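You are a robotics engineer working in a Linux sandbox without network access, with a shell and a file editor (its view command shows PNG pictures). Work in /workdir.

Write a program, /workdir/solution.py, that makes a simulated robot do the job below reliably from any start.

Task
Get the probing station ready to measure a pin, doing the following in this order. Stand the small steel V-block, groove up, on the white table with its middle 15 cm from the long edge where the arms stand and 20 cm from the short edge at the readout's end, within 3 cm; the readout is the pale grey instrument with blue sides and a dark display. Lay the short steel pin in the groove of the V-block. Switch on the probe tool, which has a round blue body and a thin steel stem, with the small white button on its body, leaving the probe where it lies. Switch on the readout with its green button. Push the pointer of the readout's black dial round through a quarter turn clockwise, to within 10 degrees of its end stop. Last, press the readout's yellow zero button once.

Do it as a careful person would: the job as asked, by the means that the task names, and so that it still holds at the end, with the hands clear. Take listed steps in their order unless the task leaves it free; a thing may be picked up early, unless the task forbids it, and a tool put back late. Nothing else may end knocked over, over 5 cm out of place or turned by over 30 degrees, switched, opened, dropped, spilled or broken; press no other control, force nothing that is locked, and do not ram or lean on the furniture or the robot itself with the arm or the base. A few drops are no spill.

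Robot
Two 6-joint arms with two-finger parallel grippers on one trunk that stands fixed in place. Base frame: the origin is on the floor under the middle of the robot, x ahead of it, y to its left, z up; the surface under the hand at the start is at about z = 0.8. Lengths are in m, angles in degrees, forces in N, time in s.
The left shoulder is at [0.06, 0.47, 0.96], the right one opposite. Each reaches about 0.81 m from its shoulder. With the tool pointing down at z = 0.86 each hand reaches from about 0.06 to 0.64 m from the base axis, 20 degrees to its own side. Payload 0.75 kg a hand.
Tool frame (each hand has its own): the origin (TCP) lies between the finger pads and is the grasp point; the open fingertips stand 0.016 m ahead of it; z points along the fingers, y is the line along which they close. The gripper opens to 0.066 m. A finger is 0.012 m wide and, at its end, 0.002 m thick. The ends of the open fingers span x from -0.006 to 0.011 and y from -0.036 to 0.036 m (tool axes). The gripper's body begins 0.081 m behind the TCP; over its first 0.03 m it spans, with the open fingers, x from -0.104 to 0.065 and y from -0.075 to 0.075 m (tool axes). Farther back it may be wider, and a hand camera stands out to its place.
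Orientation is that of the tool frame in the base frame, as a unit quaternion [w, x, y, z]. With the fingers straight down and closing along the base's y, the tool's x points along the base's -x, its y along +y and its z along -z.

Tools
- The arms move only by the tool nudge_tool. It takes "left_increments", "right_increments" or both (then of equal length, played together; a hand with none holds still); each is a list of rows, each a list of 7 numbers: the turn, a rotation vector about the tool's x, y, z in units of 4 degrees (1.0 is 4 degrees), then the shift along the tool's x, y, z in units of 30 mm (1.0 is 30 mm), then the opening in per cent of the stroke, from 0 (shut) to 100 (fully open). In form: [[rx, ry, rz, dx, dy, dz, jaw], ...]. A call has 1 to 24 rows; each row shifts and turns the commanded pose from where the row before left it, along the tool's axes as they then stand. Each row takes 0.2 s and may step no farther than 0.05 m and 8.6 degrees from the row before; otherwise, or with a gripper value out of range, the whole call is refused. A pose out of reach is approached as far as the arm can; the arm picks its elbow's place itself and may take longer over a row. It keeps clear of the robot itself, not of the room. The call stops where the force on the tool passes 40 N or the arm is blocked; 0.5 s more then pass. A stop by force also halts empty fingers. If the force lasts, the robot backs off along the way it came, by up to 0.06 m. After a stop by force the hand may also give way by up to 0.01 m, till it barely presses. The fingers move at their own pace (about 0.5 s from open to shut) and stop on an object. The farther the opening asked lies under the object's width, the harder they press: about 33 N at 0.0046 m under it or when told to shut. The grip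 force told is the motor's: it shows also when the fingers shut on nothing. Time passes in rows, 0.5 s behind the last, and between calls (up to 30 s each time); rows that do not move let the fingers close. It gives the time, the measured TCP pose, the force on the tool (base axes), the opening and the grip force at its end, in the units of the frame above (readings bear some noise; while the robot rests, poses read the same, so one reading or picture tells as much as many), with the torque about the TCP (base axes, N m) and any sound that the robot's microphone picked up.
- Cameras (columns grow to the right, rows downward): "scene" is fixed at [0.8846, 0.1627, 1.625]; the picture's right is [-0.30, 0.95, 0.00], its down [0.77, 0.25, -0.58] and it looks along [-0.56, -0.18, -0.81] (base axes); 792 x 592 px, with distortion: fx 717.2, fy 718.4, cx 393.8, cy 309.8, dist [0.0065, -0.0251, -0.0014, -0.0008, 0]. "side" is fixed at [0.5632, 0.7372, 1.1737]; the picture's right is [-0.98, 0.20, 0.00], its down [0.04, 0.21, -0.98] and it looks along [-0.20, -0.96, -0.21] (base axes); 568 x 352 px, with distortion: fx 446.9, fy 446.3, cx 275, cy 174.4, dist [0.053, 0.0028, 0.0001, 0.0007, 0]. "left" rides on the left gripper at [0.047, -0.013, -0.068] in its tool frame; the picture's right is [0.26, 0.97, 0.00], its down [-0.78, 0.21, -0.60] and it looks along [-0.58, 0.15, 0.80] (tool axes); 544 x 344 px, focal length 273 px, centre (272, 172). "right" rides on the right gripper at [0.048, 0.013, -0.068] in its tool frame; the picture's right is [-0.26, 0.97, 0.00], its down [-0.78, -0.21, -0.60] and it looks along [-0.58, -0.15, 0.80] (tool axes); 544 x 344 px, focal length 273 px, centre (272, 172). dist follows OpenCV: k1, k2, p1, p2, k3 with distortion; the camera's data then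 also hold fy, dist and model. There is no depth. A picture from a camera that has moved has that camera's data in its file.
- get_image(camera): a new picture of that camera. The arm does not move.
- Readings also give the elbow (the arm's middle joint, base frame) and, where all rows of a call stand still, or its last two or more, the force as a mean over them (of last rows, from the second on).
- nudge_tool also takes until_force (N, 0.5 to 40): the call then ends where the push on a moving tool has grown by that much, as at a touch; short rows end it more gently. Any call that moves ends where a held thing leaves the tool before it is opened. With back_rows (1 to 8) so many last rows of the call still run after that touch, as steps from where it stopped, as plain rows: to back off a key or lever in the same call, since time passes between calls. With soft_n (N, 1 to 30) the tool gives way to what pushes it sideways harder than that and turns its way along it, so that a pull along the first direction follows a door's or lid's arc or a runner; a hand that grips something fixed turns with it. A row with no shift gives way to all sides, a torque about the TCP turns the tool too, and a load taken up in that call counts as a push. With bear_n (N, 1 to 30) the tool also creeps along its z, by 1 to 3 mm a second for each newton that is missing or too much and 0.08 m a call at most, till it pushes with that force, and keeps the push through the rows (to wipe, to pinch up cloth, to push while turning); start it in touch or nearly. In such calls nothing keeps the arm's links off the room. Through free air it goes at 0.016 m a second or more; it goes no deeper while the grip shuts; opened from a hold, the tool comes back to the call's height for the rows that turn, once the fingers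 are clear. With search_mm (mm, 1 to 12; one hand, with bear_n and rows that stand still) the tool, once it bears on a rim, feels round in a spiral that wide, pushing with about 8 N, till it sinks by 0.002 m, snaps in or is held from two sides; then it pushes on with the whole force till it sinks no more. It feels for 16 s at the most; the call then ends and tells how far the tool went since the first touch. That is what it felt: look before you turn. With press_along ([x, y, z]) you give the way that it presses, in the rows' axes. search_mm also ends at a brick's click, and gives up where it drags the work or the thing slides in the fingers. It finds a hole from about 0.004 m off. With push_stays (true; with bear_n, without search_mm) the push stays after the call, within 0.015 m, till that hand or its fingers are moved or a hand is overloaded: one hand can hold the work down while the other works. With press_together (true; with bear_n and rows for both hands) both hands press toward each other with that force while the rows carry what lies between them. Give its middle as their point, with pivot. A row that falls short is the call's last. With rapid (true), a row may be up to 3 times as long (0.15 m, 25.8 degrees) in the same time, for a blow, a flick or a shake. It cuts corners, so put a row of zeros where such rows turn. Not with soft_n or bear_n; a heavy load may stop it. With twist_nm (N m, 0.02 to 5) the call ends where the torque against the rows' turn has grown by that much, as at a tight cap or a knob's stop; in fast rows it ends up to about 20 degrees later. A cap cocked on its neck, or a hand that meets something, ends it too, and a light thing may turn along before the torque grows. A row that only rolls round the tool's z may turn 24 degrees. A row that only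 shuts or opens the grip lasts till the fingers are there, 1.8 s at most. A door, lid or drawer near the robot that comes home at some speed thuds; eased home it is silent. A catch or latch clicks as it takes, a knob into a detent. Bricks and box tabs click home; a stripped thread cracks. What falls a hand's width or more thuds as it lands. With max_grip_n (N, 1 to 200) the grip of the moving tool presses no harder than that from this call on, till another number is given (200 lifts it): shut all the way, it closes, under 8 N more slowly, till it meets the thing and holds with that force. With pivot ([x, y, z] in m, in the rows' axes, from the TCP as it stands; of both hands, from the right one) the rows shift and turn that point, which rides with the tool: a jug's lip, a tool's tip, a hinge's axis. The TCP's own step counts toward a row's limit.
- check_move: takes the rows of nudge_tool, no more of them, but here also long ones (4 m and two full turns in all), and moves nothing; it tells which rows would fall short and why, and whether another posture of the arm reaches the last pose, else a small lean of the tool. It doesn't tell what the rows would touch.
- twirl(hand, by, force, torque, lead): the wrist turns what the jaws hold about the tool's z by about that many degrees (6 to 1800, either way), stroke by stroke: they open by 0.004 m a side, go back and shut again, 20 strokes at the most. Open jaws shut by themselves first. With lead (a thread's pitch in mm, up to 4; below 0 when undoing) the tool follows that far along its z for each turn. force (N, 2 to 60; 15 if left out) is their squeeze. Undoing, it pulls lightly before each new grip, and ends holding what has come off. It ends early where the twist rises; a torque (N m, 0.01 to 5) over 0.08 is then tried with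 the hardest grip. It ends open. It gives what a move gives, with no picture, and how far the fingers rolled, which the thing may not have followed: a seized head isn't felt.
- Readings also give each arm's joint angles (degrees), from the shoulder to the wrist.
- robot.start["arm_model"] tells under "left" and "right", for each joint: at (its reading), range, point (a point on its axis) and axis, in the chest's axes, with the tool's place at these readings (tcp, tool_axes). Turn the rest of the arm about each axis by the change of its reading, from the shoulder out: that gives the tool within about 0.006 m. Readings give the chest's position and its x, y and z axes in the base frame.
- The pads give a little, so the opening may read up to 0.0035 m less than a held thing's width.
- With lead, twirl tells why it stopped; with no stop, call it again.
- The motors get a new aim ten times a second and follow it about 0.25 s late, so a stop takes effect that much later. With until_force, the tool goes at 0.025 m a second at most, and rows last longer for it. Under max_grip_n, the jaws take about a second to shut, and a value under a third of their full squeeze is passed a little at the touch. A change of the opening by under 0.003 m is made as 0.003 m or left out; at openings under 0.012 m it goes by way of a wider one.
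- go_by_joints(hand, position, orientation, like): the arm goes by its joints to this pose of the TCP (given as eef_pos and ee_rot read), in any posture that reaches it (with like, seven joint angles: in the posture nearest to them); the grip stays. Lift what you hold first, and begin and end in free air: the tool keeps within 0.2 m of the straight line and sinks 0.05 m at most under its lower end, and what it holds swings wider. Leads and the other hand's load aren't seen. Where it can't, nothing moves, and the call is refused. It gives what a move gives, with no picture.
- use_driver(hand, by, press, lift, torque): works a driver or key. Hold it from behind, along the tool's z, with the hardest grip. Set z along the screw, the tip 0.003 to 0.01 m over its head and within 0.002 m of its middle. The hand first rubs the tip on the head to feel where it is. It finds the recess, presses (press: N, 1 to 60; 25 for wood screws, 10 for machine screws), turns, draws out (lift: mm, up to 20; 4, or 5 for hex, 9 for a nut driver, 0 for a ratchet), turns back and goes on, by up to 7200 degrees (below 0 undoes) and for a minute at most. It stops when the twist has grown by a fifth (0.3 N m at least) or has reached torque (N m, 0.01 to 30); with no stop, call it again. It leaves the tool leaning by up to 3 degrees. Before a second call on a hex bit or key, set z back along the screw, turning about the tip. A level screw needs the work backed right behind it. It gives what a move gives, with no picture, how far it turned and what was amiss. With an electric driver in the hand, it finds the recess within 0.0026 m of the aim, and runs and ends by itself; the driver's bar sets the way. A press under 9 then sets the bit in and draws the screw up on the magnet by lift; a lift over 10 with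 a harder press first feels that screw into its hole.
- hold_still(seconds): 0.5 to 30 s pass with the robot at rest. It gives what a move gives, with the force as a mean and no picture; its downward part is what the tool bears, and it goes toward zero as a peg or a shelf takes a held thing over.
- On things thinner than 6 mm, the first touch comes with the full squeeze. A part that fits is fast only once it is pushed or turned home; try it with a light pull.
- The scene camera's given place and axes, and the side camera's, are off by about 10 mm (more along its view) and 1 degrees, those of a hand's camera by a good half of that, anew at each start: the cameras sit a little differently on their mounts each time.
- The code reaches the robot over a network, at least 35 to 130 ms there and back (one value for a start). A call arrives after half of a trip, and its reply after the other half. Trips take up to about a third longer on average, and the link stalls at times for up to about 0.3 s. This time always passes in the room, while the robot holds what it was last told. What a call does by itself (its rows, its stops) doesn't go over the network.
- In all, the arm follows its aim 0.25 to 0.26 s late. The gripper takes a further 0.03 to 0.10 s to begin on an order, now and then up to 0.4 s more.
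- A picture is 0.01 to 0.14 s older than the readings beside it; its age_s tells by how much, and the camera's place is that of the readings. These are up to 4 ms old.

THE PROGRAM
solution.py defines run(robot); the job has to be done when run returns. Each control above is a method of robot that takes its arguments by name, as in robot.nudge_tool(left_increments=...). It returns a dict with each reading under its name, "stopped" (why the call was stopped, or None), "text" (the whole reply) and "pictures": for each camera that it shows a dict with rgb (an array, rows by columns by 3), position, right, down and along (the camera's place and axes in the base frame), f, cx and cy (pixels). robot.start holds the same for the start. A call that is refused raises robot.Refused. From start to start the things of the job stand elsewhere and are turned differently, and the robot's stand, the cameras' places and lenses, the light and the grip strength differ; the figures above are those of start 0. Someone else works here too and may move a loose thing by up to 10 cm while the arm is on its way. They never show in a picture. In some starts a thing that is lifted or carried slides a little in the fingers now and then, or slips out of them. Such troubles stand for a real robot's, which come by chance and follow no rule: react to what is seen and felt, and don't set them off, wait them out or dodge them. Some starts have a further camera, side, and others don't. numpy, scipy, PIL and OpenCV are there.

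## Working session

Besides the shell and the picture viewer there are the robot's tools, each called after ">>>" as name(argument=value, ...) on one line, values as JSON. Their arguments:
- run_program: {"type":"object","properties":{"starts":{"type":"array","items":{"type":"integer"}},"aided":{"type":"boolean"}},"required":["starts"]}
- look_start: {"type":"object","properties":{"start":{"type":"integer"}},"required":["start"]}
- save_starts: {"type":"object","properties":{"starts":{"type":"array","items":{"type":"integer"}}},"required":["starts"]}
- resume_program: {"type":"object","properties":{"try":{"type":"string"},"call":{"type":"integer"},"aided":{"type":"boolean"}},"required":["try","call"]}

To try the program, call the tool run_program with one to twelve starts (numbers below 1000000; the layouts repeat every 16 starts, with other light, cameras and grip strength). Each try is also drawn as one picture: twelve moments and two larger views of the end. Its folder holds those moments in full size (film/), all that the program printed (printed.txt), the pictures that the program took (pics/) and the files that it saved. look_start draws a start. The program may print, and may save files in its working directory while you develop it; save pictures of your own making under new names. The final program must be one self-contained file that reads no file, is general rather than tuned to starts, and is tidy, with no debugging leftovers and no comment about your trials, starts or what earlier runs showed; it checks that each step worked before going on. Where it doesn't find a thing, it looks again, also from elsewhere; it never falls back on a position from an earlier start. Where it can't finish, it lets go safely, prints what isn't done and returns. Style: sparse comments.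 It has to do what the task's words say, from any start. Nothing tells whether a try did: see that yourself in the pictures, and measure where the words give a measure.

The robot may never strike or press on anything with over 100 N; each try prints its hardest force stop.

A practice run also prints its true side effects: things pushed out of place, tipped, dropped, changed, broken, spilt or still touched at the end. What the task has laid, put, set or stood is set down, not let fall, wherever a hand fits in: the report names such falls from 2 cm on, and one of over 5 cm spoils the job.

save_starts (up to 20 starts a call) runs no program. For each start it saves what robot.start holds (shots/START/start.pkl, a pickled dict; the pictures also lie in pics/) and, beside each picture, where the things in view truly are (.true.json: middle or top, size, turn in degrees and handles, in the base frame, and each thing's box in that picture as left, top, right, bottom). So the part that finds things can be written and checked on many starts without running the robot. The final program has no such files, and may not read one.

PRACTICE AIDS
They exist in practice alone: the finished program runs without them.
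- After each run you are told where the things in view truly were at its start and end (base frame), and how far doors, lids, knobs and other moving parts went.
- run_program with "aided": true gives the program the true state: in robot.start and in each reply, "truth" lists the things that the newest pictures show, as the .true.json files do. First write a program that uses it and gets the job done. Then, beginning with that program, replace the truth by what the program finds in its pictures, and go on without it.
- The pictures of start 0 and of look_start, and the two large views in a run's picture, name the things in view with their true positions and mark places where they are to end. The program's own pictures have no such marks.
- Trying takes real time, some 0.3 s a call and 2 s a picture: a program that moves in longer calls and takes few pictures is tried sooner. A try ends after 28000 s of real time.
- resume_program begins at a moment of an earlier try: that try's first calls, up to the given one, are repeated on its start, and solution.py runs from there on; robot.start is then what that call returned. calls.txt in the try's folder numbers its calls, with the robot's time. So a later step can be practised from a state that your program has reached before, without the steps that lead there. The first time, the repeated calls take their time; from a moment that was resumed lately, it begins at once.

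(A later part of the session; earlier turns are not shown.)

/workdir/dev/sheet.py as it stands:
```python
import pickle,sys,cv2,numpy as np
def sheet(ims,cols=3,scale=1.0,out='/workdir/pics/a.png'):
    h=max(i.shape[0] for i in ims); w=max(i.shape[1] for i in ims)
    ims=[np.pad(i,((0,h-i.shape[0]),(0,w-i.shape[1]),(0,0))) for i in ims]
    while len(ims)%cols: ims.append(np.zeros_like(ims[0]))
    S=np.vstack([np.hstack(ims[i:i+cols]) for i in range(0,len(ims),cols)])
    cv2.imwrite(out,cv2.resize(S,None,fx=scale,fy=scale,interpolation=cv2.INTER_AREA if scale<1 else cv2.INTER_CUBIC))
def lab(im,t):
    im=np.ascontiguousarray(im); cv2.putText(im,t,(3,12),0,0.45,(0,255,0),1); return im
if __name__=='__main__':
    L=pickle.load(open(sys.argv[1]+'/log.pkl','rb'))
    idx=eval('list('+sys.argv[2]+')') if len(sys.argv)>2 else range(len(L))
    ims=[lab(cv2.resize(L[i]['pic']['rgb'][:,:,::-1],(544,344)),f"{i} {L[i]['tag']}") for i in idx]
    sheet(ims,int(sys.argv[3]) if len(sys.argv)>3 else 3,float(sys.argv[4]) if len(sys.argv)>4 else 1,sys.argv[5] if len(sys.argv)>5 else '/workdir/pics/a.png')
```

```bash
cd /workdir && cat dev/cam.py dev/see.py
```

```text
class View:
    """A picture with its camera."""

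    def __init__(self, picture):
        self.rgb = picture["rgb"].astype(np.float32)
        axes = np.array([picture["right"], picture["down"], picture["along"]]).T
        self.R = Rotation.from_matrix(axes).as_matrix()
        self.p = np.array(picture["position"], float)
        self.f = np.array([picture["f"], picture.get("fy", picture["f"])])
        self.c = np.array([picture["cx"], picture["cy"]])
        self.dist = np.array(picture["dist"], float) if "dist" in picture else None
        self.size = np.array(self.rgb.shape[1::-1])
        self.clear = np.ones(self.rgb.shape[:2], np.float32)
        self.pivot = self.p
        light = self.rgb.mean(2)
        low, high = np.percentile(light, [80, 95])
        self.white = self.rgb[(light >= low) & (light <= high)].mean(0)

    def project(self, points):
        local = (points - self.p) @ self.R
        xy = local[..., :2] / np.maximum(local[..., 2:], 1e-3)
        if self.dist is not None:
            k1, k2, p1, p2, k3 = self.dist
            x, y = xy[..., 0], xy[..., 1]
            r2 = np.minimum(x * x + y * y, 1.0)
            xy = xy * (1 + r2 * (k1 + r2 * (k2 + r2 * k3)))[..., None] + np.stack(
                [2 * p1 * x * y + p2 * (r2 + 2 * x * x), p1 * (r2 + 2 * y * y) + 2 * p2 * x * y], -1)
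        return xy * self.f + self.c

    def hit(self, pixels, z):
        """Where the pixels' rays meet the level z."""
        xy = (np.asarray(pixels, float) - self.c) / self.f
        if self.dist is not None:
            xy = cv2.undistortPoints(xy.reshape(-1, 1, 2), np.eye(3), self.dist).reshape(xy.shape)
        rays = np.concatenate([xy, np.ones_like(xy[..., :1])], -1) @ self.R.T
        return self.p + rays * (z - self.p[2]) / np.minimum(rays[..., 2:], -1e-3)

    def hide(self, points, margin=0):
        """Leaves out the part of the picture that these points span."""
        hull = cv2.convexHull(np.clip(self.project(points), -3000, 3000).astype(np.int32))
        cv2.fillConvexPoly(self.clear, hull, 0)
        cv2.polylines(self.clear, [hull], True, 0, 2 * margin + 1)

    def levelled(self, lean):
        view, turn = copy.copy(self), rot(-np.asarray(lean))
        view.p, view.R = self.pivot + turn @ (self.p - self.pivot), turn @ self.R
        return view

    def scale(self, point):
        """Pixels to the metre at the point."""
        return self.f[0] / max((point - self.p) @ self.R[:, 2], 0.02)


def sample(image, pixels):
    flat = np.clip(pixels.reshape(-1, 2), -9, 9999).astype(np.float32)
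    count = len(flat)
    flat = np.pad(flat, ((0, -count % 512), (0, 0))).reshape(-1, 512, 2)
    values = cv2.remap(image, flat, None, cv2.INTER_LINEAR, borderValue=0)
    return values.reshape((-1,) + image.shape[2:])[:count].reshape(pixels.shape[:-1] + image.shape[2:])


def segment(a, b, count, margin=0.1):
    """Edge samples: pairs of a point and one a little farther along."""
    a, b = np.array(a, float), np.array(b, float)
    points = a + np.linspace(margin, 1 - margin, count)[:, None] * (b - a)
    return np.stack([points, points + 0.01 * (b - a)], 1)


def circle(centre, radius, count, u=(1, 0, 0), v=(0, 1, 0), span=(0, 2 * np.pi)):
    angles = np.linspace(*span, count, endpoint=False)[:, None, None] + np.array([0, 0.02])[:, None]
    return np.array(centre) + radius * (np.cos(angles) * u + np.sin(angles) * v)


def edge_pixels(view, edges):
    """Places in the picture, and normals there."""
    pixels = view.project(edges)
    along = pixels[..., 1, :] - pixels[..., 0, :]
    along /= np.linalg.norm(along, axis=-1, keepdims=True) + 1e-12
    return pixels[..., 0, :], np.stack([-along[..., 1], along[..., 0]], -1)


def fit_edges(view, model, x, spread, ranges, prior=None, contrast=None):
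    """Fits model(x)'s edges to the picture's; gives x and the share of edges that were met.

    `contrast` gives for each edge the colour weights of the step expected along its normal.
    """
    x = np.array(x, float)
    prior, spread = x.copy() if prior is None else prior, np.array(spread, float)
    smooth = cv2.GaussianBlur(view.rgb, (0, 0), 0.8)
    for extent in ranges:
        at, normal = edge_pixels(view, model(x))
        offsets = np.arange(-extent - 1.5, extent + 1.6, 0.5)
        along = np.stack([normal[:, 1], -normal[:, 0]], -1)
        lines = at[:, None] + offsets[:, None] * normal[:, None]
        profile = sum(sample(smooth, lines + k * along[:, None]) for k in (-1.5, 0, 1.5)) / 3
        step = (profile[:, 4:] - profile[:, :-4]) / 2
        if contrast is None:
            strength = np.sqrt((step ** 2).mean(-1))
        else:
            strength = np.maximum((step * contrast[:, None]).sum(-1), 0)
        strength *= sample(view.clear, lines[:, 2:-2]) > 0.99
        left, mid, right = strength[:, :-2], strength[:, 1:-1], strength[:, 2:]
        offsets = offsets[3:-3]
        peaks = (mid >= left) & (mid > right) & (left > 0) & (right > 0)
        best = np.argmax(np.sqrt(mid) * peaks * np.exp(-(offsets / extent) ** 2), 1)
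        rows = np.arange(len(at))
        a, b, c = left[rows, best], mid[rows, best], right[rows, best]
        found = offsets[best] + 0.25 * (a - c) / np.minimum(a - 2 * b + c, -1e-6)
        trust = peaks[rows, best] * np.clip(b / 3.0 - 0.25, 0, 1)
        found = np.where(trust > 0, found, 0.0)
        J = np.stack([((view.project(model(x + d)[:, 0]) - at) * normal).sum(1) * 1e3
                      for d in np.diag(spread) * 1e-3], 1)
        move = np.zeros(len(x))
        for _ in range(6):
            miss = found - J @ move
            weight = 0.5 * trust / (1 + (miss / max(0.7, 0.25 * extent)) ** 2) ** 2
            move = np.linalg.solve(J.T @ (J * weight[:, None]) + np.eye(len(x)),
                                   J.T @ (weight * found) + (prior - x) / spread)
        x += move * spread
    seen = sample(view.clear, at) > 0.99
    met = trust * (np.abs(found - J @ move) < 1.0)
    fit_edges.last = (at, normal, found, trust, J, move)
    return x, met[seen].sum() / max(seen.sum(), 0.5 * len(at))


TABLE = 0.8
BLOCK = np.array([0.050, 0.040, 0.032])
APEX = 0.0175
PIN_RADIUS, PIN_LENGTH = 0.004, 0.040


class Top:
    """A picture redrawn from above on the level z; columns run along `yaw`."""

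    def __init__(self, view, z, centre, radius, step, yaw=0.0):
        self.half, self.step = int(radius / step), step
        self.origin, self.axes = np.r_[centre[:2], z], about_z(yaw)
        ticks = np.arange(2 * self.half + 1)
        self.points = self.point(*np.meshgrid(ticks, ticks))
        pixels = view.project(self.points)
        blur = np.clip(0.4 * step * view.scale(self.origin), 0.5, 2.0)
        rgb = sample(cv2.GaussianBlur(view.rgb, (0, 0), blur), pixels)
        self.clear = cv2.erode(sample(view.clear, pixels), np.ones((5, 5))) > 0.99
        self.log = np.log((rgb + 8) / (view.white + 8)).astype(np.float32)
        self.light = self.log.mean(2)

    def point(self, column, row):
        local = np.stack([column - self.half, row - self.half, 0 * row], -1)
        return self.origin + self.step * local @ self.axes.T

    def slope(self, blur):
        smooth = cv2.GaussianBlur(self.light, (0, 0), blur)
        return [cv2.Sobel(smooth, -1, *d) / 8 * self.clear for d in ((1, 0), (0, 1))]

    def spot(self, image, inner, outer):
        """Means over a disc and over a ring round each pixel."""
        n = int(outer[1] / self.step) + 1
        r = np.hypot(*np.mgrid[-n:n + 1, -n:n + 1]) * self.step
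        clear = self.clear.astype(np.float32)
        kernels = [k / k.sum() for k in (1.0 * (r <= inner), 1.0 * ((r >= outer[0]) & (r <= outer[1])))]
        return [cv2.filter2D(image * clear, -1, k) / np.maximum(cv2.filter2D(clear, -1, k), 0.3) for k in kernels]


def block_model():
    """Edge samples of the V-block, groove along x, with the normals of the faces that show them."""
    l, w, h = BLOCK[0] / 2, BLOCK[1] / 2, BLOCK[2]
    profile = np.array([(0, -w, 0), (0, -w, h), (0, 0.006 - w, h), (0, 0, APEX),
                        (0, w - 0.006, h), (0, w, h), (0, w, 0)])
    sides = np.roll(profile, -1, 0) - profile
    normals = np.cross([1, 0, 0], sides)
    edges, faces = [], []
    for i, corner in enumerate(profile):
        parts = [(segment(corner - [l, 0, 0], corner + [l, 0, 0], 12), normals[i - 1])]
        for end in np.array([[l, 0, 0], [-l, 0, 0]]):
            count = max(2, int(np.linalg.norm(sides[i]) / 0.004))
            parts.append((segment(corner + end, corner + end + sides[i], count, 0.15), end))
        for samples, other in parts:
            edges.append(samples)
            faces += [(normals[i], other)] * len(samples)
    return np.concatenate(edges), np.array(faces)


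BLOCK_EDGES, BLOCK_FACES = block_model()


def block_outline(eye):
    facing = ((eye - BLOCK_EDGES[:, :1]) * BLOCK_FACES).sum(-1) > 0
    x, y, z = np.abs(BLOCK_EDGES[:, 0]).T
    hollow = (x < BLOCK[0] / 2 - 1e-4) & (y < 1e-4)
    return BLOCK_EDGES[np.where(hollow, facing.all(1), facing.any(1))]


def pin_outline(eye):
    axis, end = UP * PIN_RADIUS, np.array([PIN_LENGTH / 2, 0, 0])
    side = np.cross([1, 0, 0], eye - axis)
    side *= PIN_RADIUS / np.linalg.norm(side)
    lines = [segment(axis + k * side - end, axis + k * side + end, 12, 0.05) for k in (-0.9, 0, 0.9)]
    ends = [segment(axis + k * end - side, axis + k * end + side, 4, 0.25) for k in (-1, 1)]
    return np.concatenate(lines + ends)


def steel_field(top):
    """Edge directions (angles doubled), what is not bare table, and what is not steel."""
    dx, dy = top.slope(0.7)
    ridge = cv2.Canny((1000 * dx).astype(np.int16), (1000 * dy).astype(np.int16), 8, 8, L2gradient=True) > 0
    power = dx ** 2 + dy ** 2
    edges = np.dstack([dx ** 2 - dy ** 2, 2 * dx * dy]) * (ridge / (power + 0.022 ** 2))[..., None]
    edges = 2.5 * cv2.GaussianBlur(edges, (0, 0), 1.0)
    edges /= np.maximum(np.linalg.norm(edges, axis=2, keepdims=True), 1)
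    busy = np.maximum(ridge * np.clip(np.sqrt(power) / 0.03 - 1, 0, 1), np.clip(-0.3 - 0.5 * top.light, 0, 0.2))
    foreign = np.maximum((np.ptp(top.log, axis=2) - 0.45) / 0.3, (-top.light - 1.2) / 0.4)
    field = np.dstack([edges, busy, np.clip(foreign, 0, 1)]).astype(np.float32)
    field[~top.clear] = 0, 0, 0.03, 0.2
    return field


def stencil(view, outline, place, top, size):
    """What steel_field should look like round a thing at (x, y, yaw, z)."""
    turn, origin = about_z(place[2]), np.array([place[0], place[1], place[3]])
    points = outline((view.p - origin) @ turn) @ turn.T + origin
    flat = view.p + (points - view.p) * (top.origin[2] - view.p[2]) / np.minimum(points[..., 2:] - view.p[2], -1e-3)
    pixels = (flat - origin)[..., :2] / top.step + size
    angle = 2 * np.arctan2(*(pixels[:, 1] - pixels[:, 0]).T[::-1])
    at = np.clip(pixels[:, 0].round().astype(np.int32), 0, 2 * size)
    result = np.zeros((2 * size + 1, 2 * size + 1, 4), np.float32)
    np.add.at(result[..., :2], (at[:, 1], at[:, 0]), -np.stack([np.cos(angle), np.sin(angle)], 1) / len(at))
    outside = cv2.fillConvexPoly(np.ones(result.shape[:2], np.uint8), cv2.convexHull(at), 0)
    gap = cv2.distanceTransform(outside, cv2.DIST_L2, 3) * top.step
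    ring = (gap > 0.006) & (gap < 0.014)
    result[ring, 2] = -700 / max(ring.sum(), 1) / np.sqrt((gap == 0).sum()) / 7
    result[gap == 0, 3] = -1 / (gap == 0).sum()
    return result


def scan(view, outline, centre, radius, z=TABLE, yaws=np.radians(np.arange(0, 180, 7.5))):
    """Places (score, x, y, yaw) near the centre where the outline fits the picture, best first."""
    middle = z + outline(UP)[..., 2].mean()
    step, size = 0.0012, 50
    cell = int(np.clip(0.1 * (view.p[2] - z), 0.01, max(radius, 0.01)) / step)
    count = int(np.ceil(radius / (2 * cell * step) - 0.5))
    top = Top(view, middle, centre, ((2 * count + 1) * cell + size + 2) * step, step)
    field, found = steel_field(top), []
    for row in top.half + 2 * cell * np.arange(-count, count + 1):
        for column in top.half + 2 * cell * np.arange(-count, count + 1):
            patch = field[row - cell - size:row + cell + size + 1, column - cell - size:column + cell + size + 1]
            core = np.s_[row - cell - 8:row + cell + 9, column - cell - 8:column + cell + 9]
            if (top.clear[core] & (top.light[core] > -0.7) & (np.abs(field[core][..., :2]).max(2) > 0.3)).sum() < 20:
                continue
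            x, y, _ = top.point(column, row)
            scores = np.array([cv2.matchTemplate(patch, stencil(view, outline, (x, y, yaw, z), top, size),
                                                 cv2.TM_CCORR) for yaw in yaws])
            k, i, j = np.unravel_index(scores.argmax(), scores.shape)
            found.append((scores.max(), *top.point(column + j - cell, row + i - cell)[:2], yaws[k]))
    kept = []
    for item in sorted(found, reverse=True):
        if all(np.hypot(item[1] - other[1], item[2] - other[2]) > 0.025 for other in kept):
            kept.append(item)
    return np.array(kept).reshape(-1, 4)


# The readout's frame: origin under the dial's middle, x toward its back, y toward the green button.
PANEL = 0.915
GREEN, YELLOW = np.array([-0.005, 0.113, 0.005]), np.array([-0.005, 0.065, 0.005])
CASE = np.array([[-0.064, -0.087, TABLE - PANEL], [0.120, 0.171, 0.005]])
PROBE_BUTTON = 0.867


def find_panel(view, centre, radius):
    """Score, x, y and yaw of the readout, from its row of green, yellow and black controls."""
    top = Top(view, PANEL + 0.005, centre, radius, 0.002)
    red, green, blue = np.moveaxis(top.log, 2, 0)
    pale = np.clip(top.spot(top.light, 0, (0.026, 0.032))[1] / 0.4 + 2.5, 0, 1) * top.clear
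    marks = []
    for image, inner, outer, unit in ((-top.light, 0.013, (0.028, 0.036), 1.0),
                                      (green - red, 0.008, (0.013, 0.018), 0.3),
                                      ((red + green) / 2 - blue, 0.008, (0.013, 0.018), 0.4)):
        inside, around = top.spot(image, inner, outer)
        marks.append((pale * np.tanh(np.maximum(inside - around, 0) / unit)).astype(np.float32))
    rows, columns = np.nonzero(marks[0] > 0.4)
    if not len(rows):
        return np.zeros(4)
    yaws = np.radians(np.arange(-180, 180, 1.5))
    score = marks[0][rows, columns][:, None]
    for mark, offset in zip(marks[1:], (GREEN, YELLOW)):
        shifts = np.array([about_z(yaw) @ offset for yaw in yaws])[:, :2] / top.step
        score = score * sample(mark, np.stack([columns, rows], 1)[:, None] + shifts)
    k, turn = np.unravel_index(score.argmax(), score.shape)
    return np.r_[np.cbrt(score.max()), top.point(columns[k], rows[k])[:2], yaws[turn]]


def find_probe(view, centre, radius):
    """Score and place of a pale button set in a blue band."""
    top = Top(view, PROBE_BUTTON, centre, radius, 0.001 if radius > 0.1 else 0.0005)
    red, green, blue = np.moveaxis(top.log, 2, 0)
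    tint = np.clip(np.minimum(blue - red, 2 * (green - red)) / 0.8, 0, 1) * (blue > -1.6)
    inside, around = top.spot(tint.astype(np.float32), 0.005, (0.007, 0.010))
    bright = np.clip(top.spot(top.light, 0.005, (0.007, 0.010))[0] / 0.5 + 2.5, 0, 1)
    score = (around - inside) * bright * top.clear
    row, column = np.unravel_index(score.argmax(), score.shape)
    return score.max(), top.point(column, row)


def find_corner(view, centre, radius, yaw, slack):
    """The table's corner at the readout's end: (point, yaw of the inward normal, whether seen).

    Where the short edge is out of sight, the point is where the long edge leaves the picture.
    """
    step = radius / 200
    best = (0,)
    for turn in yaw + np.radians(np.arange(-slack, slack + 0.1, 0.5)):
        top = Top(view, TABLE, centre, radius, step, turn)
        table = np.clip(top.light / 0.25 + 2.2, 0, 1) * (np.ptp(top.log, axis=2) < 0.25)
        dx, dy = [np.clip(d / 0.06, -1, 1) for d in top.slope(1.0)]
        support = dx * np.roll(table, -5, 1)
        if support.sum(0).max() > best[0]:
            best = (support.sum(0).max(), turn, top, support, -dy * np.roll(table, 5, 0))
    if best[0] < 15:
        return None
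    _, turn, top, support, ends = best
    column = int(support.sum(0).argmax())
    along = support[:, column] - 0.5 * top.clear[:, column]
    last = int(np.argmax(np.cumsum(along) * top.clear[:, column]))
    window = slice(max(last - 12, 0), last + 13)
    across = ends[window, column + 3:column + 60].sum(1)
    if across.max() < 6:
        return top.point(column, last), turn, False
    return top.point(column, window.start + int(across.argmax())), turn, True


def place_of(view, points, x, z):
    """Points of a thing at x = (x, y, yaw, dz, rx, ry); rx and ry take up the hand's unread lean."""
    placed = points @ about_z(x[2]).T + [x[0], x[1], z + x[3]]
    return (placed - view.pivot) @ rot([x[4], x[5], 0]).T + view.pivot


def fit_thing(view, outline, x, z, contrast=None):
    origin = np.array([x[0], x[1], z])
    edges = outline((view.p - origin) @ about_z(x[2]))
    ranges = np.maximum(view.scale(origin) * np.array([0.004, 0.003, 0.002, 0.001, 0]), 2)
    return fit_edges(view, lambda x: place_of(view, edges, x, z), x, [0.02, 0.02, 0.2, 0.004, 0.05, 0.05],
                     ranges, np.r_[x[:3], 0, 0, 0], contrast)


def measure_block(view, centre, radius):
    """The block's place in a close picture, or None."""
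    across = np.cross(UP, np.r_[centre[:2], 0] - view.p)
    best, share = None, 0.0
    for lean in np.radians([0, 3.5, -3.5])[:, None] * across / np.linalg.norm(across):
        for score, *guess in scan(view.levelled(lean), block_outline, centre, radius)[:1]:
            x, met = fit_thing(view, block_outline, np.r_[guess, 0, lean[:2]], TABLE)
            if score > 0.15 and met > share and abs(x[3]) < 0.02:
                best, share = x, met
        if share > 0.7:
            break
    measure_block.last = best, share
    return best if share > 0.45 else None


def measure_pin(view, centre, radius):
    found = scan(view, pin_outline, centre, radius)
    measure_pin.last = found
    if not len(found) or found[0, 0] < 0.25:
        return None
    fine = scan(view, pin_outline, found[0, 1:3], 0, yaws=found[0, 3] + np.radians(np.arange(-8, 9, 2)))
    return np.r_[np.r_[fine, found][0, 1:], 0, 0, 0]


def panel_outline(eye):
    parts = []
    for centre, radius, count in ((GREEN, 0.010, 24), (YELLOW, 0.010, 24), (0.0055 * UP, 0.0168, 32)):
        rim = circle(centre, radius, count)
        rim[((rim[:, 0] - centre) * (eye - rim[:, 0]))[:, :2].sum(1) > 0, :, 2] = 0
        parts.append(rim)
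    cheeks = [segment([-0.05, -0.068, 0], [0.1, -0.068, 0], 20), segment([0.1, 0.152, 0], [-0.05, 0.152, 0], 20)]
    return np.concatenate(parts + cheeks)


def measure_panel(view, guess):
    contrast = np.repeat([(1, 0, 0), (0, 0, 1), (0.3, 0.3, 0.3), (-1, 0, 0)], [24, 24, 32, 40], 0)
    x, share = fit_thing(view, panel_outline, guess, PANEL, contrast)
    x, share = fit_thing(view, panel_outline, x, PANEL, contrast)
    measure_panel.last = x, share
    return x if share > 0.5 else None


def dial_angle(view, panel):
    """How far the dial's bar stands clockwise from the readout's x, by its edges and white line."""
    view = view.levelled(np.r_[panel[4:], 0])
    best = (0, None)
    for angle in np.radians(np.arange(-10, 101, 1.0)):
        top = Top(view, PANEL + panel[3] + 0.022, panel, 0.022, 0.0004, panel[2] - angle)
        profile = top.light[:, top.half + 23:top.half + 38].mean(1)
        line = profile - np.maximum(np.roll(profile, 6), np.roll(profile, -6))
        sides = np.abs(top.slope(1.0)[1][:, top.half - 38:top.half + 38].mean(1))
        sides = cv2.dilate(sides[:, None], np.ones((5, 1)))[:, 0]
        score = np.maximum(line, 0) * (0.02 + np.roll(sides, 11) + np.roll(sides, -11))
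        best = max(best, (score[top.half - 6:top.half + 7].max(), angle), key=lambda item: item[0])
    dial_angle.last = best
    return best[1] if best[0] > 0.005 else None
```

```bash
cd /workdir && cat dev/hand.py dev/job.py
```

```text
NOSE = np.array([0.010, 0, TIP])
HEEL = np.array([0.0, 0, TIP])
FINGER = np.array([(0.0174, 0.0166, -0.02), (0.010, 0.0015, TIP), NOSE, HEEL, (-0.0123, 0.0032, -0.02)])
BODY = np.array([(x, y, z) for x, half, z in ((0.062, 0.03, -0.068), (0.065, 0.075, -0.081), (0, 0.075, -0.081),
                                              (-0.115, 0.03, -0.096)) for y in np.linspace(-half, half, 5)])
WRIST = 0.2


class Hand(Arm):
    """An arm with its camera."""

    def __init__(self, robot, side):
        super().__init__(robot, side)
        view = View(robot.start["pictures"][side])
        self.told = self.mount = (view.p - self.p) @ self.R, self.R.T @ view.R
        self.mount_share = 0.4

    def calibrate(self, view):
        """Finds the camera's true mount from the outline of the open fingers."""
        view = copy.copy(view)
        view.p, view.R = self.told
        a, b, c, d, e = FINGER + [0, self.opening / 2, 0]
        edges = np.concatenate([segment(a, b, 14, 0.06), segment(c, d, 8, 0.2), segment(d, e, 14, 0.06)])
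        edges = np.concatenate([edges, edges[:, ::-1] * [1, -1, 1]])
        light = cv2.GaussianBlur(np.log(view.rgb.mean(2) + 15), (0, 0), 2.5)
        slope = np.dstack([cv2.Sobel(light, -1, 1, 0), cv2.Sobel(light, -1, 0, 1)]) / 8
        ticks = np.arange(-0.016, 0.0161, 0.001)
        shifts = np.stack(np.meshgrid(ticks, ticks, ticks[::2]), -1).reshape(-1, 3) @ view.R.T
        at, normal = edge_pixels(view, edges - shifts[:, None, None])
        shift = shifts[np.tanh((sample(slope, at) * normal).sum(-1) / 0.08).mean(1).argmax()]
        x, share = fit_edges(view, lambda x: (edges - view.p - x[:3]) @ rot(x[3:]) + view.p, np.r_[shift, 0, 0, 0],
                             [0.005] * 3 + [0.01] * 3, [6, 3, 2], np.zeros(6), np.ones((len(edges), 3)) / 3)
        if share > self.mount_share:
            self.mount, self.mount_share = (view.p + x[:3], rot(x[3:]) @ view.R), share

    def look(self):
        view = View(self.robot.get_image(camera=self.side)["pictures"][self.side])
        if self.opening > 0.06 and self.mount_share < 0.95:
            self.calibrate(view)
        R = view.R @ self.told[1].T
        p = view.p - R @ self.told[0]
        view.p, view.R, view.pivot = p + R @ self.mount[0], R @ self.mount[1], p + R @ (NOSE + HEEL) / 2
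        finger = np.r_[FINGER, 2.1 * FINGER[[0, 4]] - 1.1 * FINGER[[1, 3]]] + [0, self.opening / 2, 0]
        for side in (1, -1):
            view.hide(p + (finger * [1, side, 1]) @ R.T, 4)
        return view

    def within_reach(self, p, R, most=0.55):
        """The position, drawn in toward the shoulder as far as the arm needs."""
        out = p - WRIST * R[:, 2] - self.kin.shoulder
        room = np.sqrt(max(most ** 2 - out[2] ** 2, 0.01))
        return p - np.r_[out[:2], 0] * max(0, 1 - room / np.linalg.norm(out[:2]))

    def bearing(self, point):
        out = point[:2] - self.kin.shoulder[:2]
        return np.arctan2(out[1], out[0])

    def vantage(self, point, R, distance):
        """Where the camera has the point in the upper half of its picture, clear of the fingers."""
        return point - R @ (self.mount[0] + distance * self.mount[1] @ [0, -0.33, 0.94])


HEADINGS = np.radians(np.arange(0, 360, 10))
TILTS = np.radians(np.arange(8, 57, 4))
CRUISE = 1.0

# Ways to hold a thing: its turn against the hand's heading, extra cost, width; the tool point over its middle;
# the fingers' opening on the way in; the height of the fingertips over the table.
Handling = namedtuple("Handling", "grips point opening height size")
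BLOCK_HANDLING = Handling([(0, 0, BLOCK[1]), (9, 0.7, BLOCK[0]), (18, 0, BLOCK[1]), (27, 0.7, BLOCK[0])],
                          np.array([0.003, 0, 0.004]), OPEN, 0.006, 0.045)
PIN_HANDLING = Handling([(0, 0, 2 * PIN_RADIUS), (18, 0, 2 * PIN_RADIUS)], np.array([0.007, 0, 0.013]), 0.028, 0.0, 0.025)
Move = namedtuple("Move", "hand tilt turn width heading target")


def stance(point, R, tool_point, height):
    """The TCP that has the tool point over the point, and the lowest fingertip corner at the height."""
    p = np.r_[point[:2], 0] - R @ tool_point
    p[..., 2] = height - np.minimum((R @ NOSE)[..., 2], (R @ HEEL)[..., 2])
    return p


def strain(hand, p, R):
    """A cost that grows as the arm nears full stretch."""
    out = np.linalg.norm(p - WRIST * R[..., 2] - hand.kin.shoulder, axis=-1)
    return (np.maximum(out - 0.53, 0) / 0.02) ** 2 + 1000.0 * ((out > 0.595) | (out < 0.2))


class Job:
    def __init__(self, robot):
        self.robot = robot
        self.hands = [Hand(robot, "left"), Hand(robot, "right")]
        self.busy = list(self.hands)
        self.shift = np.zeros(3)
        self.panel = self.block = self.pin = self.probe = None

    # Moving about

    def rise(self, hand):
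        if hand.p[2] < CRUISE - 0.02:
            hand.line(hand.within_reach(hand.p + 0.04 * UP, hand.R, 0.585), speed=0.08)
            hand.line(hand.within_reach(np.r_[hand.p[:2], max(CRUISE, hand.p[2])], hand.R), speed=0.15)

    def park(self, but=None):
        for hand in [h for h in self.busy if h is not but]:
            self.rise(hand)
            hand.travel(hand.kin.shoulder + [0.22, 0, 0.18], attitude(0))
            self.busy.remove(hand)

    def bring(self, hand, p, R):
        """Takes the open hand to a pose, from above unless it is near already."""
        self.park(but=hand)
        if hand not in self.busy:
            self.busy.append(hand)
        if np.linalg.norm(hand.p - p) > 0.12 or np.linalg.norm(rotvec(hand.R.T @ R)) > 0.5:
            self.rise(hand)
            hand.travel(hand.within_reach(np.r_[p[:2], max(p[2], CRUISE)], R), R)
        hand.grip(OPEN)
        hand.line(hand.within_reach(p, R, 0.575), R, 0.12)

    # Finding things

    def overview(self, picture=None):
        view = View(picture or self.robot.get_image(camera="scene")["pictures"]["scene"])
        view.p = view.p + self.shift
        return view

    def views(self):
        """Wide pictures, one after another: the fixed camera's with the arms aside, then the hands'."""
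        self.park()
        yield self.overview()
        for out in (0.32, 0.48):
            for hand in self.hands:
                for share in (1.0, 0.4):
                    yaw = share * hand.bearing(np.array([0.45, 0]))
                    self.bring(hand, hand.kin.shoulder + out * heading(yaw) + 0.12 * UP, attitude(yaw, 0.25))
                    yield hand.look()

    def search(self, name, find, first=None):
        for view in chain([first] if first else [], self.views()):
            found = find(view)
            if found is not None:
                return found
        raise Failed(f"the {name} was not found")

    def hide_readout(self, view):
        corners = np.array(list(product(*CASE.T)))
        view.hide(corners @ about_z(self.panel[2]).T + [*self.panel[:2], PANEL], 3)
        return view

    def spot_panel(self, view):
        score, *place = find_panel(view, (0.5, 0), 0.55)
        return np.r_[place, 0, 0, 0] if score > 0.55 else None

    def spot_probe(self, view):
        score, point = find_probe(view, (0.5, 0), 0.45)
        return point if score > 0.25 else None

    def spot_corner(self, view):
        return find_corner(self.hide_readout(view), self.panel[:2] - 0.25 * heading(self.panel[2])[:2], 0.5,
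                           self.panel[2], 6)

    def spot(self, view, outline):
        found = scan(self.hide_readout(view), outline, (0.5, 0), 0.4)
        return np.r_[found[0, 1:], 0, 0, 0] if len(found) and found[0, 0] > 0.3 else None

    def survey(self):
        """Finds the readout and the table's corner, and from them the block's place."""
        picture = self.robot.start["pictures"]["scene"]
        self.panel = self.search("readout", self.spot_panel, self.overview(picture))
        rough, yaw, whole = self.search("table's edge", self.spot_corner, self.overview(picture))
        corner = rough
        for attempt in range(6):
            hand = min(self.hands, key=lambda h: np.linalg.norm(h.kin.shoulder - corner))
            R = attitude(hand.bearing(corner) + np.clip(wrap(yaw - np.pi / 4 - hand.bearing(corner)), -1.2, 1.2))
            self.bring(hand, corner + (0.09 + 0.02 * attempt) * UP, R)
            found = find_corner(hand.look(), corner, 0.16, yaw, 8)
            if found is None:
                continue
            miss, corner = np.linalg.norm(found[0] - corner), found[0]
            if found[2] and miss < 0.05:
                break
        else:
            raise Failed("the table's corner was not found")
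        if whole and np.linalg.norm(corner - rough) < 0.07:
            self.shift = corner - rough
            self.panel[:2] += self.shift[:2]
        self.goal = corner + about_z(yaw) @ [0.15, -0.20, 0]
        self.block = self.search("V-block", lambda view: self.spot(view, block_outline), self.overview(picture))
        self.pin = self.spot(self.overview(picture), pin_outline)
        self.probe = self.spot_probe(self.overview(picture))
        self.map_clutter(self.overview(picture))

    # Planning

    def map_clutter(self, view):
        light = cv2.GaussianBlur(np.log(view.rgb.mean(2) + 8), (0, 0), 1.0)
        edges = np.hypot(cv2.Sobel(light, -1, 1, 0), cv2.Sobel(light, -1, 0, 1)) / 8 > 0.04
        taken = edges | (light < np.log(view.white.mean()) - 0.6) | (self.hide_readout(view).clear == 0)
        taken = cv2.morphologyEx(taken.astype(np.float32), cv2.MORPH_CLOSE, np.ones((15, 15)))
        self.clutter_view, self.clutter_map = view, cv2.dilate(taken, np.ones((7, 7)))
        for thing, size in ((self.block, 0.05), (self.pin, 0.03)):
            if thing is not None:
                outline = np.r_[tuple(circle([*thing[:2], TABLE + z], size, 12)[:, 0] for z in (0, 0.7 * size))]
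                cv2.fillConvexPoly(self.clutter_map, cv2.convexHull(view.project(outline).astype(np.int32)), 0)

    def cluttered(self, points):
        """Whether something may stand there: the table is hidden both behind a point and under it."""
        under = points * [1, 1, 0] + TABLE * UP
        taken = [sample(self.clutter_map, self.clutter_view.project(at)) for at in (points, under)]
        return (taken[0] * taken[1] > 0.5) & (points[..., 2] < PANEL + 0.03)

    def effort(self, hand, point, headings, handling, height):
        """The cost of standing over the point, for each heading and tilt."""
        R = np.array([[attitude(yaw, tilt) for tilt in TILTS] for yaw in headings])
        p = stance(point, R, handling.point, height)
        fingers = FINGER[:2] + [0, handling.opening / 2 + 0.005, 0]
        parts = p[..., None, :] + np.r_[BODY, fingers, fingers * [1, -1, 1]] @ R.swapaxes(-1, -2)
        low = np.maximum(TABLE + 0.03 - parts[..., :len(BODY), 2].min(-1), 0)
        twist = np.abs(wrap(np.array(headings) - hand.bearing(point)))[:, None]
        return (strain(hand, p, R) + 1.5 * TILTS ** 2 + (low / 0.01) ** 2 + 0.2 * twist ** 2 + 1000.0 * (twist > 2.0)
                + 2.0 * self.cluttered(parts - 0.012 * UP).sum(-1))

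    def options(self, thing, target, handling, rise=0.0, headings=HEADINGS):
        """The cheapest move for each direction that the thing's axis may have at the target."""
        count = len(headings) // 2
        costs, moves = np.full(count, np.inf), [None] * count
        for hand in self.hands:
            place = self.effort(hand, target, headings, handling, TABLE + handling.height + rise)
            for turn, extra, width in handling.grips:
                pick = self.effort(hand, thing, [thing[2] + HEADINGS[turn]], handling, TABLE + handling.height)
                for k, row in enumerate(pick + place + extra):
                    axis = (k - turn) % count
                    if row.min() < costs[axis]:
                        costs[axis] = row.min()
                        moves[axis] = Move(hand, TILTS[row.argmin()], HEADINGS[turn], width, headings[k], target)
        return costs, moves

    def plan_block(self):
        """One move toward the goal that leaves the groove handy for the pin; by way of the other hand if need be."""
        after = 0 if self.pin is None else self.options(self.pin, self.goal, PIN_HANDLING, APEX)[0]
        costs, moves = self.options(self.block, self.goal, BLOCK_HANDLING)
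        best, move = (costs + after).min(), moves[(costs + after).argmin()]
        if best > 10:
            for share in (0.4, 0.7, 1.0):
                halt = np.r_[(1 - share) * self.block[:2] + share * self.goal[:2], TABLE]
                for cost, first, axis in list(zip(*self.options(self.block, halt, BLOCK_HANDLING), HEADINGS))[::2]:
                    if cost + 4 < best:
                        cost += 4 + (self.options(np.r_[halt[:2], axis], self.goal, BLOCK_HANDLING)[0] + after).min()
                        best, move = (cost, first) if cost < best else (best, move)
        self.cost = best
        if best > 1000:
            raise Failed("the V-block is out of reach")
        return move

    def plan_pin(self):
        costs, moves = self.options(self.pin, self.block, PIN_HANDLING, APEX, self.block[2] + np.array([0, np.pi]))
        self.cost = costs[0]
        return moves[0] if costs[0] < 1000 else None

    # Carrying

    def holding(self, hand, width):
        return width - 0.0045 < hand.opening < width + 0.004

    def inspect(self, move, thing, handling, measure):
        """Closes in on a thing, looking twice; gives its place and whether the hand is ready to take it."""
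        hand, yaw = move.hand, thing[2]
        for back, up, radius, slack in ((0.09, 0.02, 0.06, 0.04), (0.02, handling.size - 0.015, 0.015, 0.012)):
            R = attitude(yaw + move.turn, move.tilt)
            p = stance(thing, R, handling.point, TABLE + handling.height)
            self.bring(hand, p - back * R[:, 2] + up * UP, R)
            view = self.hide_readout(hand.look())
            seen = measure(view, thing, radius)
            if seen is None:
                return measure(view, thing, 0.15), False
            turned = wrap(seen[2] - yaw, np.pi)
            if np.linalg.norm(seen[:2] - thing[:2]) > slack or abs(turned) > 0.3:
                return seen, False
            yaw += turned
            thing = np.r_[seen[:2], yaw, seen[3:]]
        return thing, True

    def carry(self, hand, p, R, width, within=0.002):
        """Moves a held thing; tells whether it is still held."""
        for _ in range(8):
            hand.line(p, R, 0.06)
            if not self.holding(hand, width) or np.linalg.norm(hand.p - p) < within:
                break
        return self.holding(hand, width)

    def back_off(self, hand, distance=0.05):
        hand.line(hand.within_reach(hand.p + distance * UP, hand.R, 0.585), speed=0.06)

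    def move_block(self, move):
        hand, way = move.hand, BLOCK_HANDLING
        R = attitude(self.block[2] + move.turn, move.tilt)
        height = TABLE + self.block[3] + way.height
        p = stance(self.block, R, way.point, height)
        hand.reach(stance(self.block, R, way.point, height + 0.035), R, 0.05, 0.003)
        hand.line(p, R, 0.04, free=False)
        if hand.p[2] < p[2] + 0.008:
            hand.reach(p, R, 0.04, 0.002)
            hand.grip(0)
        height = hand.p[2] - p[2] + height
        end = attitude(move.heading, move.tilt)
        route = np.linspace(np.r_[self.block[:2], TABLE + 0.012], move.target + 0.012 * UP, 12)
        sweep = route[:, None] + circle([0, 0, 0], 0.035, 12)[:, 0]
        lift = 0.045 if self.cluttered(sweep).mean() > 0.03 else 0.02
        if self.holding(hand, move.width) and self.carry(hand, hand.p + lift * UP, R, move.width, 0.004):
            self.block = np.r_[move.target[:2], move.heading - move.turn, 0, 0, 0]
            p = stance(move.target, end, way.point, height)
            if self.carry(hand, p + lift * UP, end, move.width, 0.004):
                hand.lower(p, end, 0.025)
        hand.grip(OPEN)
        self.back_off(hand)

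    def view_block(self, hand):
        """Looks at the block from where the hand is."""
        return measure_block(self.hide_readout(hand.look()), self.block, 0.04)

    def find_block(self):
        self.block = self.search("V-block", lambda view: self.spot(view, block_outline))

    def block_stands(self, slack):
        return np.linalg.norm(self.block[:2] - self.goal[:2]) < slack

    def stand_block(self):
        for _ in range(12):
            move = self.plan_block()
            seen, ready = self.inspect(move, self.block, BLOCK_HANDLING, measure_block)
            if ready:
                self.block = seen
                self.move_block(move)
                seen = self.view_block(move.hand)
            if seen is None:
                self.find_block()
                continue
            self.block = seen
            if self.block_stands(0.012) and (self.pin is None or self.plan_pin()):
                return
        raise Failed("the V-block did not get to its place")

    def move_pin(self, move):
        hand, way = move.hand, PIN_HANDLING
        R = attitude(self.pin[2] + move.turn, move.tilt)
        hand.grip(way.opening)
        hand.reach(stance(self.pin, R, way.point, TABLE + 0.018), R, 0.04)
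        hand.lower(stance(self.pin, R, way.point, TABLE + 0.004), R, 0.025)
        hand.grip(0)
        if not self.holding(hand, move.width):
            hand.grip(way.opening)
            return self.back_off(hand)
        if not self.carry(hand, hand.p + 0.05 * UP, R, move.width, 0.005):
            return
        R = attitude(move.heading, move.tilt)
        if not self.carry(hand, stance(self.block, R, way.point, TABLE + 0.055), R, move.width, 0.004):
            return
        seen = self.view_block(hand)
        if seen is not None:
            self.block = seen
        R = attitude(move.heading + wrap(self.block[2] - move.heading, np.pi), move.tilt)
        p = stance(self.block, R, way.point, TABLE + self.block[3] + APEX + 0.009)
        if not self.carry(hand, p + 0.012 * UP, R, move.width, 0.0012):
            return
        hand.line(p, R, 0.02)
        hand.grip(0.014)
        self.back_off(hand, 0.04)

    def lay_pin(self):
        for _ in range(10):
            if self.pin is None:
                self.pin = self.search("pin", lambda view: self.spot(view, pin_outline))
            move = self.plan_pin()
            if move is None:
                self.stand_block()
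                continue
            self.pin, ready = self.inspect(move, self.pin, PIN_HANDLING, measure_pin)
            if ready:
                self.move_pin(move)
                move.hand.grip(OPEN)
                self.view_block(move.hand)
                return
        raise Failed("the pin did not get into the groove")

    # Controls

    def press(self, hand, point, R, corner):
        """Presses a button once with the shut fingers; tells whether it clicked."""
        hand.grip(0)
        p = point - R @ corner
        hand.reach(p + 0.012 * UP, R, 0.05)
        clicked = False
        for depth in np.arange(0.001, 0.017, 0.003):
            hand.line(p - depth * UP, R, 0.015, free=False)
            clicked = "click" in hand.heard
            if clicked:
                break
        hand.line(p + 0.025 * UP, R, 0.06, free=False)
        return clicked or "click" in hand.heard

    def switch_probe(self):
        for _ in range(6):
            if self.probe is None:
                self.probe = self.search("probe", self.spot_probe)
            poses = [(hand, attitude(hand.bearing(self.probe), tilt)) for hand in self.hands for tilt in TILTS[2:]]
            hand, R = min(poses, key=lambda pose: strain(pose[0], self.probe - pose[1] @ NOSE, pose[1]) + pose[1][2, 2])
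            for back, radius in ((0.09, 0.14), (0.025, 0.025)):
                self.bring(hand, self.probe - R @ NOSE - back * R[:, 2] + 0.01 * UP, R)
                score, self.probe = find_probe(hand.look(), self.probe, radius)
                if score < 0.25:
                    self.probe = None
                    break
            else:
                if self.press(hand, self.probe, R, NOSE):
                    hand.look()
                    return
        raise Failed("the probe did not switch on")

    def on_panel(self, point):
        return about_z(self.panel[2]) @ point + [*self.panel[:2], PANEL + self.panel[3]]

    def face_panel(self):
        """Picks the hand and its attitude: fingers low and flat, the camera over them."""
        poses = []
        for hand, turn, tilt, roll in product(self.hands, np.radians(np.arange(-40, 41, 5)),
                                              np.radians(np.arange(34, 59, 4)), (0, 10, -10, 20, -20)):
            R = attitude(self.panel[2] + turn, tilt, np.radians(180 + roll))
            spots = [self.on_panel(at) - R @ HEEL for at in (GREEN, np.array([-0.01, -0.01, 0.01]))]
            cost = max(strain(hand, p, R) for p in spots) + 2 * tilt ** 2 + (turn / 0.45) ** 2 + (roll / 20) ** 2
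            poses.append((cost, hand, R, spots))
        for cost, hand, R, spots in sorted(poses, key=lambda pose: pose[0])[:150]:
            joints = [hand.kin.solve(p, R) for p in spots]
            if all(q is not None and abs(q[5]) < 2.9 for q in joints) and joints[0][5] * joints[1][5] > 0:
                return hand, R
        raise Failed("the readout is out of reach")

    def view_panel(self, hand, R, control):
        """Measures the readout anew, near a control; gives the picture."""
        for attempt in range(4):
            if attempt or not self.panel[3]:
                self.bring(hand, hand.vantage(self.on_panel(GREEN / 2), R, 0.2 + 0.02 * attempt), R)
                view = hand.look()
                score, *place = find_panel(view, self.panel, 0.2)
                seen = measure_panel(view, np.r_[place, 0, 0, 0]) if score > 0.4 else None
                if seen is None:
                    continue
                self.panel = seen
            self.bring(hand, hand.vantage(self.on_panel(control), R, 0.145), R)
            view = hand.look()
            seen = measure_panel(view, self.panel)
            if seen is not None:
                self.panel = seen
                return view
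        raise Failed("the readout's controls were not found")

    def press_panel(self, button, name):
        hand, R = self.stand
        for _ in range(3):
            self.view_panel(hand, R, button)
            if self.press(hand, self.on_panel(button), R, HEEL):
                return
        raise Failed(f"the {name} button did not click")

    def switch_readout(self):
        self.stand = self.face_panel()
        self.press_panel(GREEN, "green")

    def turn_dial(self):
        """Pushes the tail of the dial's bar round, which takes its pointer to the end stop."""
        hand, R = self.stand
        for _ in range(6):
            angle = dial_angle(self.view_panel(hand, R, np.array([0, 0.01, 0.015])), self.panel)
            if angle is None:
                continue
            if angle > np.radians(84):
                return
            start = np.pi - angle + 1.4
            turns = np.arange(start, np.radians(100), -0.09)
            radii = np.interp(start - turns, [0, 0.8], [0.024, 0.014])
            path = [stance(self.on_panel(r * heading(a)), R, NOSE, self.on_panel(0.010 * UP)[2])
                    for r, a in zip(radii, turns)]
            hand.grip(0)
            hand.reach(path[0] + 0.022 * UP, R, 0.05, 0.002)
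            hand.reach(path[0], R, 0.03)
            hand.follow([hand.kin.inverse(p, R, hand.q)[0] for p in path[1:]], free=False)
            hand.line(hand.p - 0.006 * heading(self.panel[2]), R, 0.03, free=False)
            hand.line(hand.p + 0.03 * UP, R, 0.05, free=False)
        raise Failed("the dial did not get to its end stop")

    def zero(self):
        self.press_panel(YELLOW, "yellow")

    def leave(self):
        self.park()


def run(robot):
    job = Job(robot)
    steps = [("find the place for the V-block", job.survey), ("stand the V-block there", job.stand_block),
             ("lay the pin in the groove", job.lay_pin), ("switch on the probe", job.switch_probe),
             ("switch on the readout", job.switch_readout), ("turn the dial", job.turn_dial),
             ("press the zero button", job.zero)]
    try:
        while steps:
            steps[0][1]()
            steps.pop(0)
    except (Failed, robot.Refused) as reason:
        print(f"Stopped: {reason}. Not done: {', '.join(name for name, _ in steps)}.")
    job.leave()
```

```bash
cd /workdir && cat dev/dbg.py dev/looks.py dev/lib.py
```

```text
import pickle, time, traceback
np.set_printoptions(precision=4, suppress=True, linewidth=200)
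LOG, LINES = [], []
def say(*a):
    LINES.append(' '.join(str(x) for x in a))
def _wrapf(name, fmt):
    f = globals()[name]
    def g(*a, **k):
        r = f(*a, **k)
        say('   ', name, f'#{len(LOG) - 1}', fmt(g, r))
        if LOG: LOG[-1].setdefault('calls', []).append((name, [x for x in a if not isinstance(x, View) and not callable(x)], r))
        return r
    globals()[name] = g
_S = np.array([1000, 1000, 57.3, 1000, 57.3, 57.3])
_x = lambda x: None if x is None else (x * _S).round(1)
_wrapf('measure_block', lambda g, r: f'{_x(g.last[0])} share {g.last[1]:.2f}')
_wrapf('measure_pin', lambda g, r: f'{_x(r)} {g.last[:2, 0].round(2)}')
_wrapf('measure_panel', lambda g, r: f'{_x(g.last[0])} share {g.last[1]:.2f}')
_wrapf('dial_angle', lambda g, r: f'{None if r is None else round(np.degrees(r))} {g.last[0]:.3f}')
_wrapf('find_probe', lambda g, r: r)
_wrapf('find_panel', lambda g, r: r)
_wrapf('find_corner', lambda g, r: r)
def _wrapm(cls, name, fmt):
    f = getattr(cls, name)
    def g(self, *a, **k):
        r = f(self, *a, **k)
        t = fmt(self, a, r)
        if t: say(t)
        return r
    setattr(cls, name, g)
def _look(h, a, v):
    LOG.append(dict(side=h.side, rgb=v.rgb.astype(np.uint8), view={k: x for k, x in v.__dict__.items() if k not in ('rgb', 'clear')}, clear=v.clear.astype(np.uint8), p=h.p, R=h.R, q=h.q, opening=h.opening, truth=h.reply.get('truth'), told=h.told, mount=h.mount, time=h.reply['time']))
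    return f'  look #{len(LOG) - 1} {h.side} t={h.reply["time"]} mount {((h.mount[0] - h.told[0]) * 1000).round(1)} {h.mount_share:.2f}'
_wrapm(Hand, 'look', _look)
_st = lambda h: f'q {np.degrees(h.q).round(0)} F {h.force.round(0)} op {h.opening}' + (' CLICK' if 'click' in getattr(h, 'heard', '') else '') + (' THUD' if 'thud' in getattr(h, 'heard', '') else '') + (f' STOP {h.reply["stopped"][:150]}' if h.reply['stopped'] else '')
_wrapm(Arm, 'line', lambda h, a, r: f'      line {h.side[0]} {a[0].round(3)} err {((h.p - a[0]) * 1000).round(1)} {_st(h)}')
_wrapm(Arm, 'travel', lambda h, a, r: f'      travel {h.side[0]} {a[0].round(3)} err {((h.p - a[0]) * 1000).round(1)} {_st(h)}')
_wrapm(Arm, 'grip', lambda h, a, r: f'      grip {a[0]} -> {h.opening}')
_mv = lambda j, a, m: m and f'PLAN {m.hand.side} tilt {np.degrees(m.tilt):.0f} turn {np.degrees(m.turn):.0f} heading {np.degrees(m.heading):.0f} to {m.target[:2].round(3)} cost {j.cost:.1f}'
_wrapm(Job, 'plan_block', _mv)
_wrapm(Job, 'plan_pin', _mv)
_wrapm(Job, 'survey', lambda j, a, r: f'SURVEY goal {j.goal} shift {j.shift} block {_x(j.block)} pin {_x(j.pin)} probe {j.probe}')
for _n in ('stand_block', 'lay_pin', 'switch_probe', 'switch_readout', 'turn_dial', 'zero'):
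    _wrapm(Job, _n, lambda j, a, r, n=_n: f'DONE {n} t={max(h.reply["time"] for h in j.hands)}')
_run = run
def run(robot):
    try:
        _run(robot)
    except Exception:
        print(traceback.format_exc()[-900:])
    finally:
        pickle.dump(LOG, open('log.pkl', 'wb'))
        open('trace.txt', 'w').write('\n'.join(LINES) + '\n')
        print('stops', sum('STOP' in l for l in LINES), 'looks', len(LOG), 'plans', sum(l.startswith('PLAN') for l in LINES), [l for l in LINES if l.startswith('DONE')][-1:])
exec(open('/workdir/dev/lib.py').read())
import glob
def load(run):
    d=glob.glob(f'/workdir/runs/{int(run):03d}_*')[0]
    return pickle.load(open(d+'/log.pkl','rb'))
def view_of(e):
    v=View.__new__(View); v.__dict__.update(e['view']); v.rgb=e['rgb'].astype(np.float32); v.clear=e['clear'].astype(np.float32); return v
def tru(e):
    t=e['truth'] or []
    if isinstance(t,dict): t=t['things']
    return {x['name']:x for x in t}
def overlay(e):
    v=view_of(e); E=[]
    for name,a,r in e.get('calls',[]):
        if r is None: continue
        if name in('measure_block','measure_pin','measure_panel'):
            o,z={'measure_block':(block_outline,TABLE),'measure_pin':(pin_outline,TABLE),'measure_panel':(panel_outline,PANEL)}[name]
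            E.append(place_of(v,o((v.p-[r[0],r[1],z])@about_z(r[2])),r,z))
        if name=='find_probe': E.append(circle(r[1],0.006,16))
        if name=='find_corner': E+= [segment(r[0],r[0]+0.08*heading(r[1]),10,0),segment(r[0],r[0]+0.08*heading(r[1]-np.pi/2),10,0)]
    return draw(v,np.concatenate(E) if E else np.zeros((1,2,3)),(0,0,544,344),1,g=0.8)
if __name__=='__main__':
    ims=[]
    for run in sys.argv[1].split(','):
        L=load(run); idx=eval('list('+sys.argv[2]+')')
        ims+=[lab(overlay(L[i]),f'{run}:{i}') for i in idx if i<len(L)]
    sheet(ims,int(sys.argv[3]),float(sys.argv[4]))
import sys,pickle,json,os
sys.path.insert(0,'/workdir/dev')
for f in ('arm','cam','see','hand','job'):
    if os.path.exists(f'/workdir/dev/{f}.py'): exec(compile(open(f'/workdir/dev/{f}.py').read(),f,'exec'))
from sheet import sheet,lab
np.set_printoptions(precision=4, suppress=True, linewidth=200)
def qmat(q): return Rotation.from_quat([q[1],q[2],q[3],q[0]]).as_matrix()
def start(s): return pickle.load(open(f'/workdir/shots/{s}/start.pkl','rb'))
def truth(s):
    T={}
    for c in start(s)['pictures']:
        for t in json.load(open(f'/workdir/shots/{s}/pics/000_{c}.true.json'))['things']: T[t['name']]=t
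    return T
def draw(view,edges,box=None,s=3,g=0.7,col=(0,0,255),size=None):
    px=view.project(edges[:,0])
    if box is None:
        c=(px.min(0)+px.max(0))/2; r=max((px.max(0)-px.min(0)).max()/2*1.25,12)
        box=(c[0]-r,c[1]-r,2*r,2*r)
    if size: s=size/box[2]
    M=np.array([[s,0,-box[0]*s],[0,s,-box[1]*s]],float)
    im=cv2.warpAffine((255*(view.rgb[:,:,::-1]/255)**g).astype(np.uint8),M,(int(round(box[2]*s)),int(round(box[3]*s))),flags=cv2.INTER_CUBIC)
    for p in px: cv2.circle(im,tuple(int(v) for v in np.clip((p-box[:2])*s*8,-1e5,1e5)),8,col,-1,cv2.LINE_AA,3)
    return im
```

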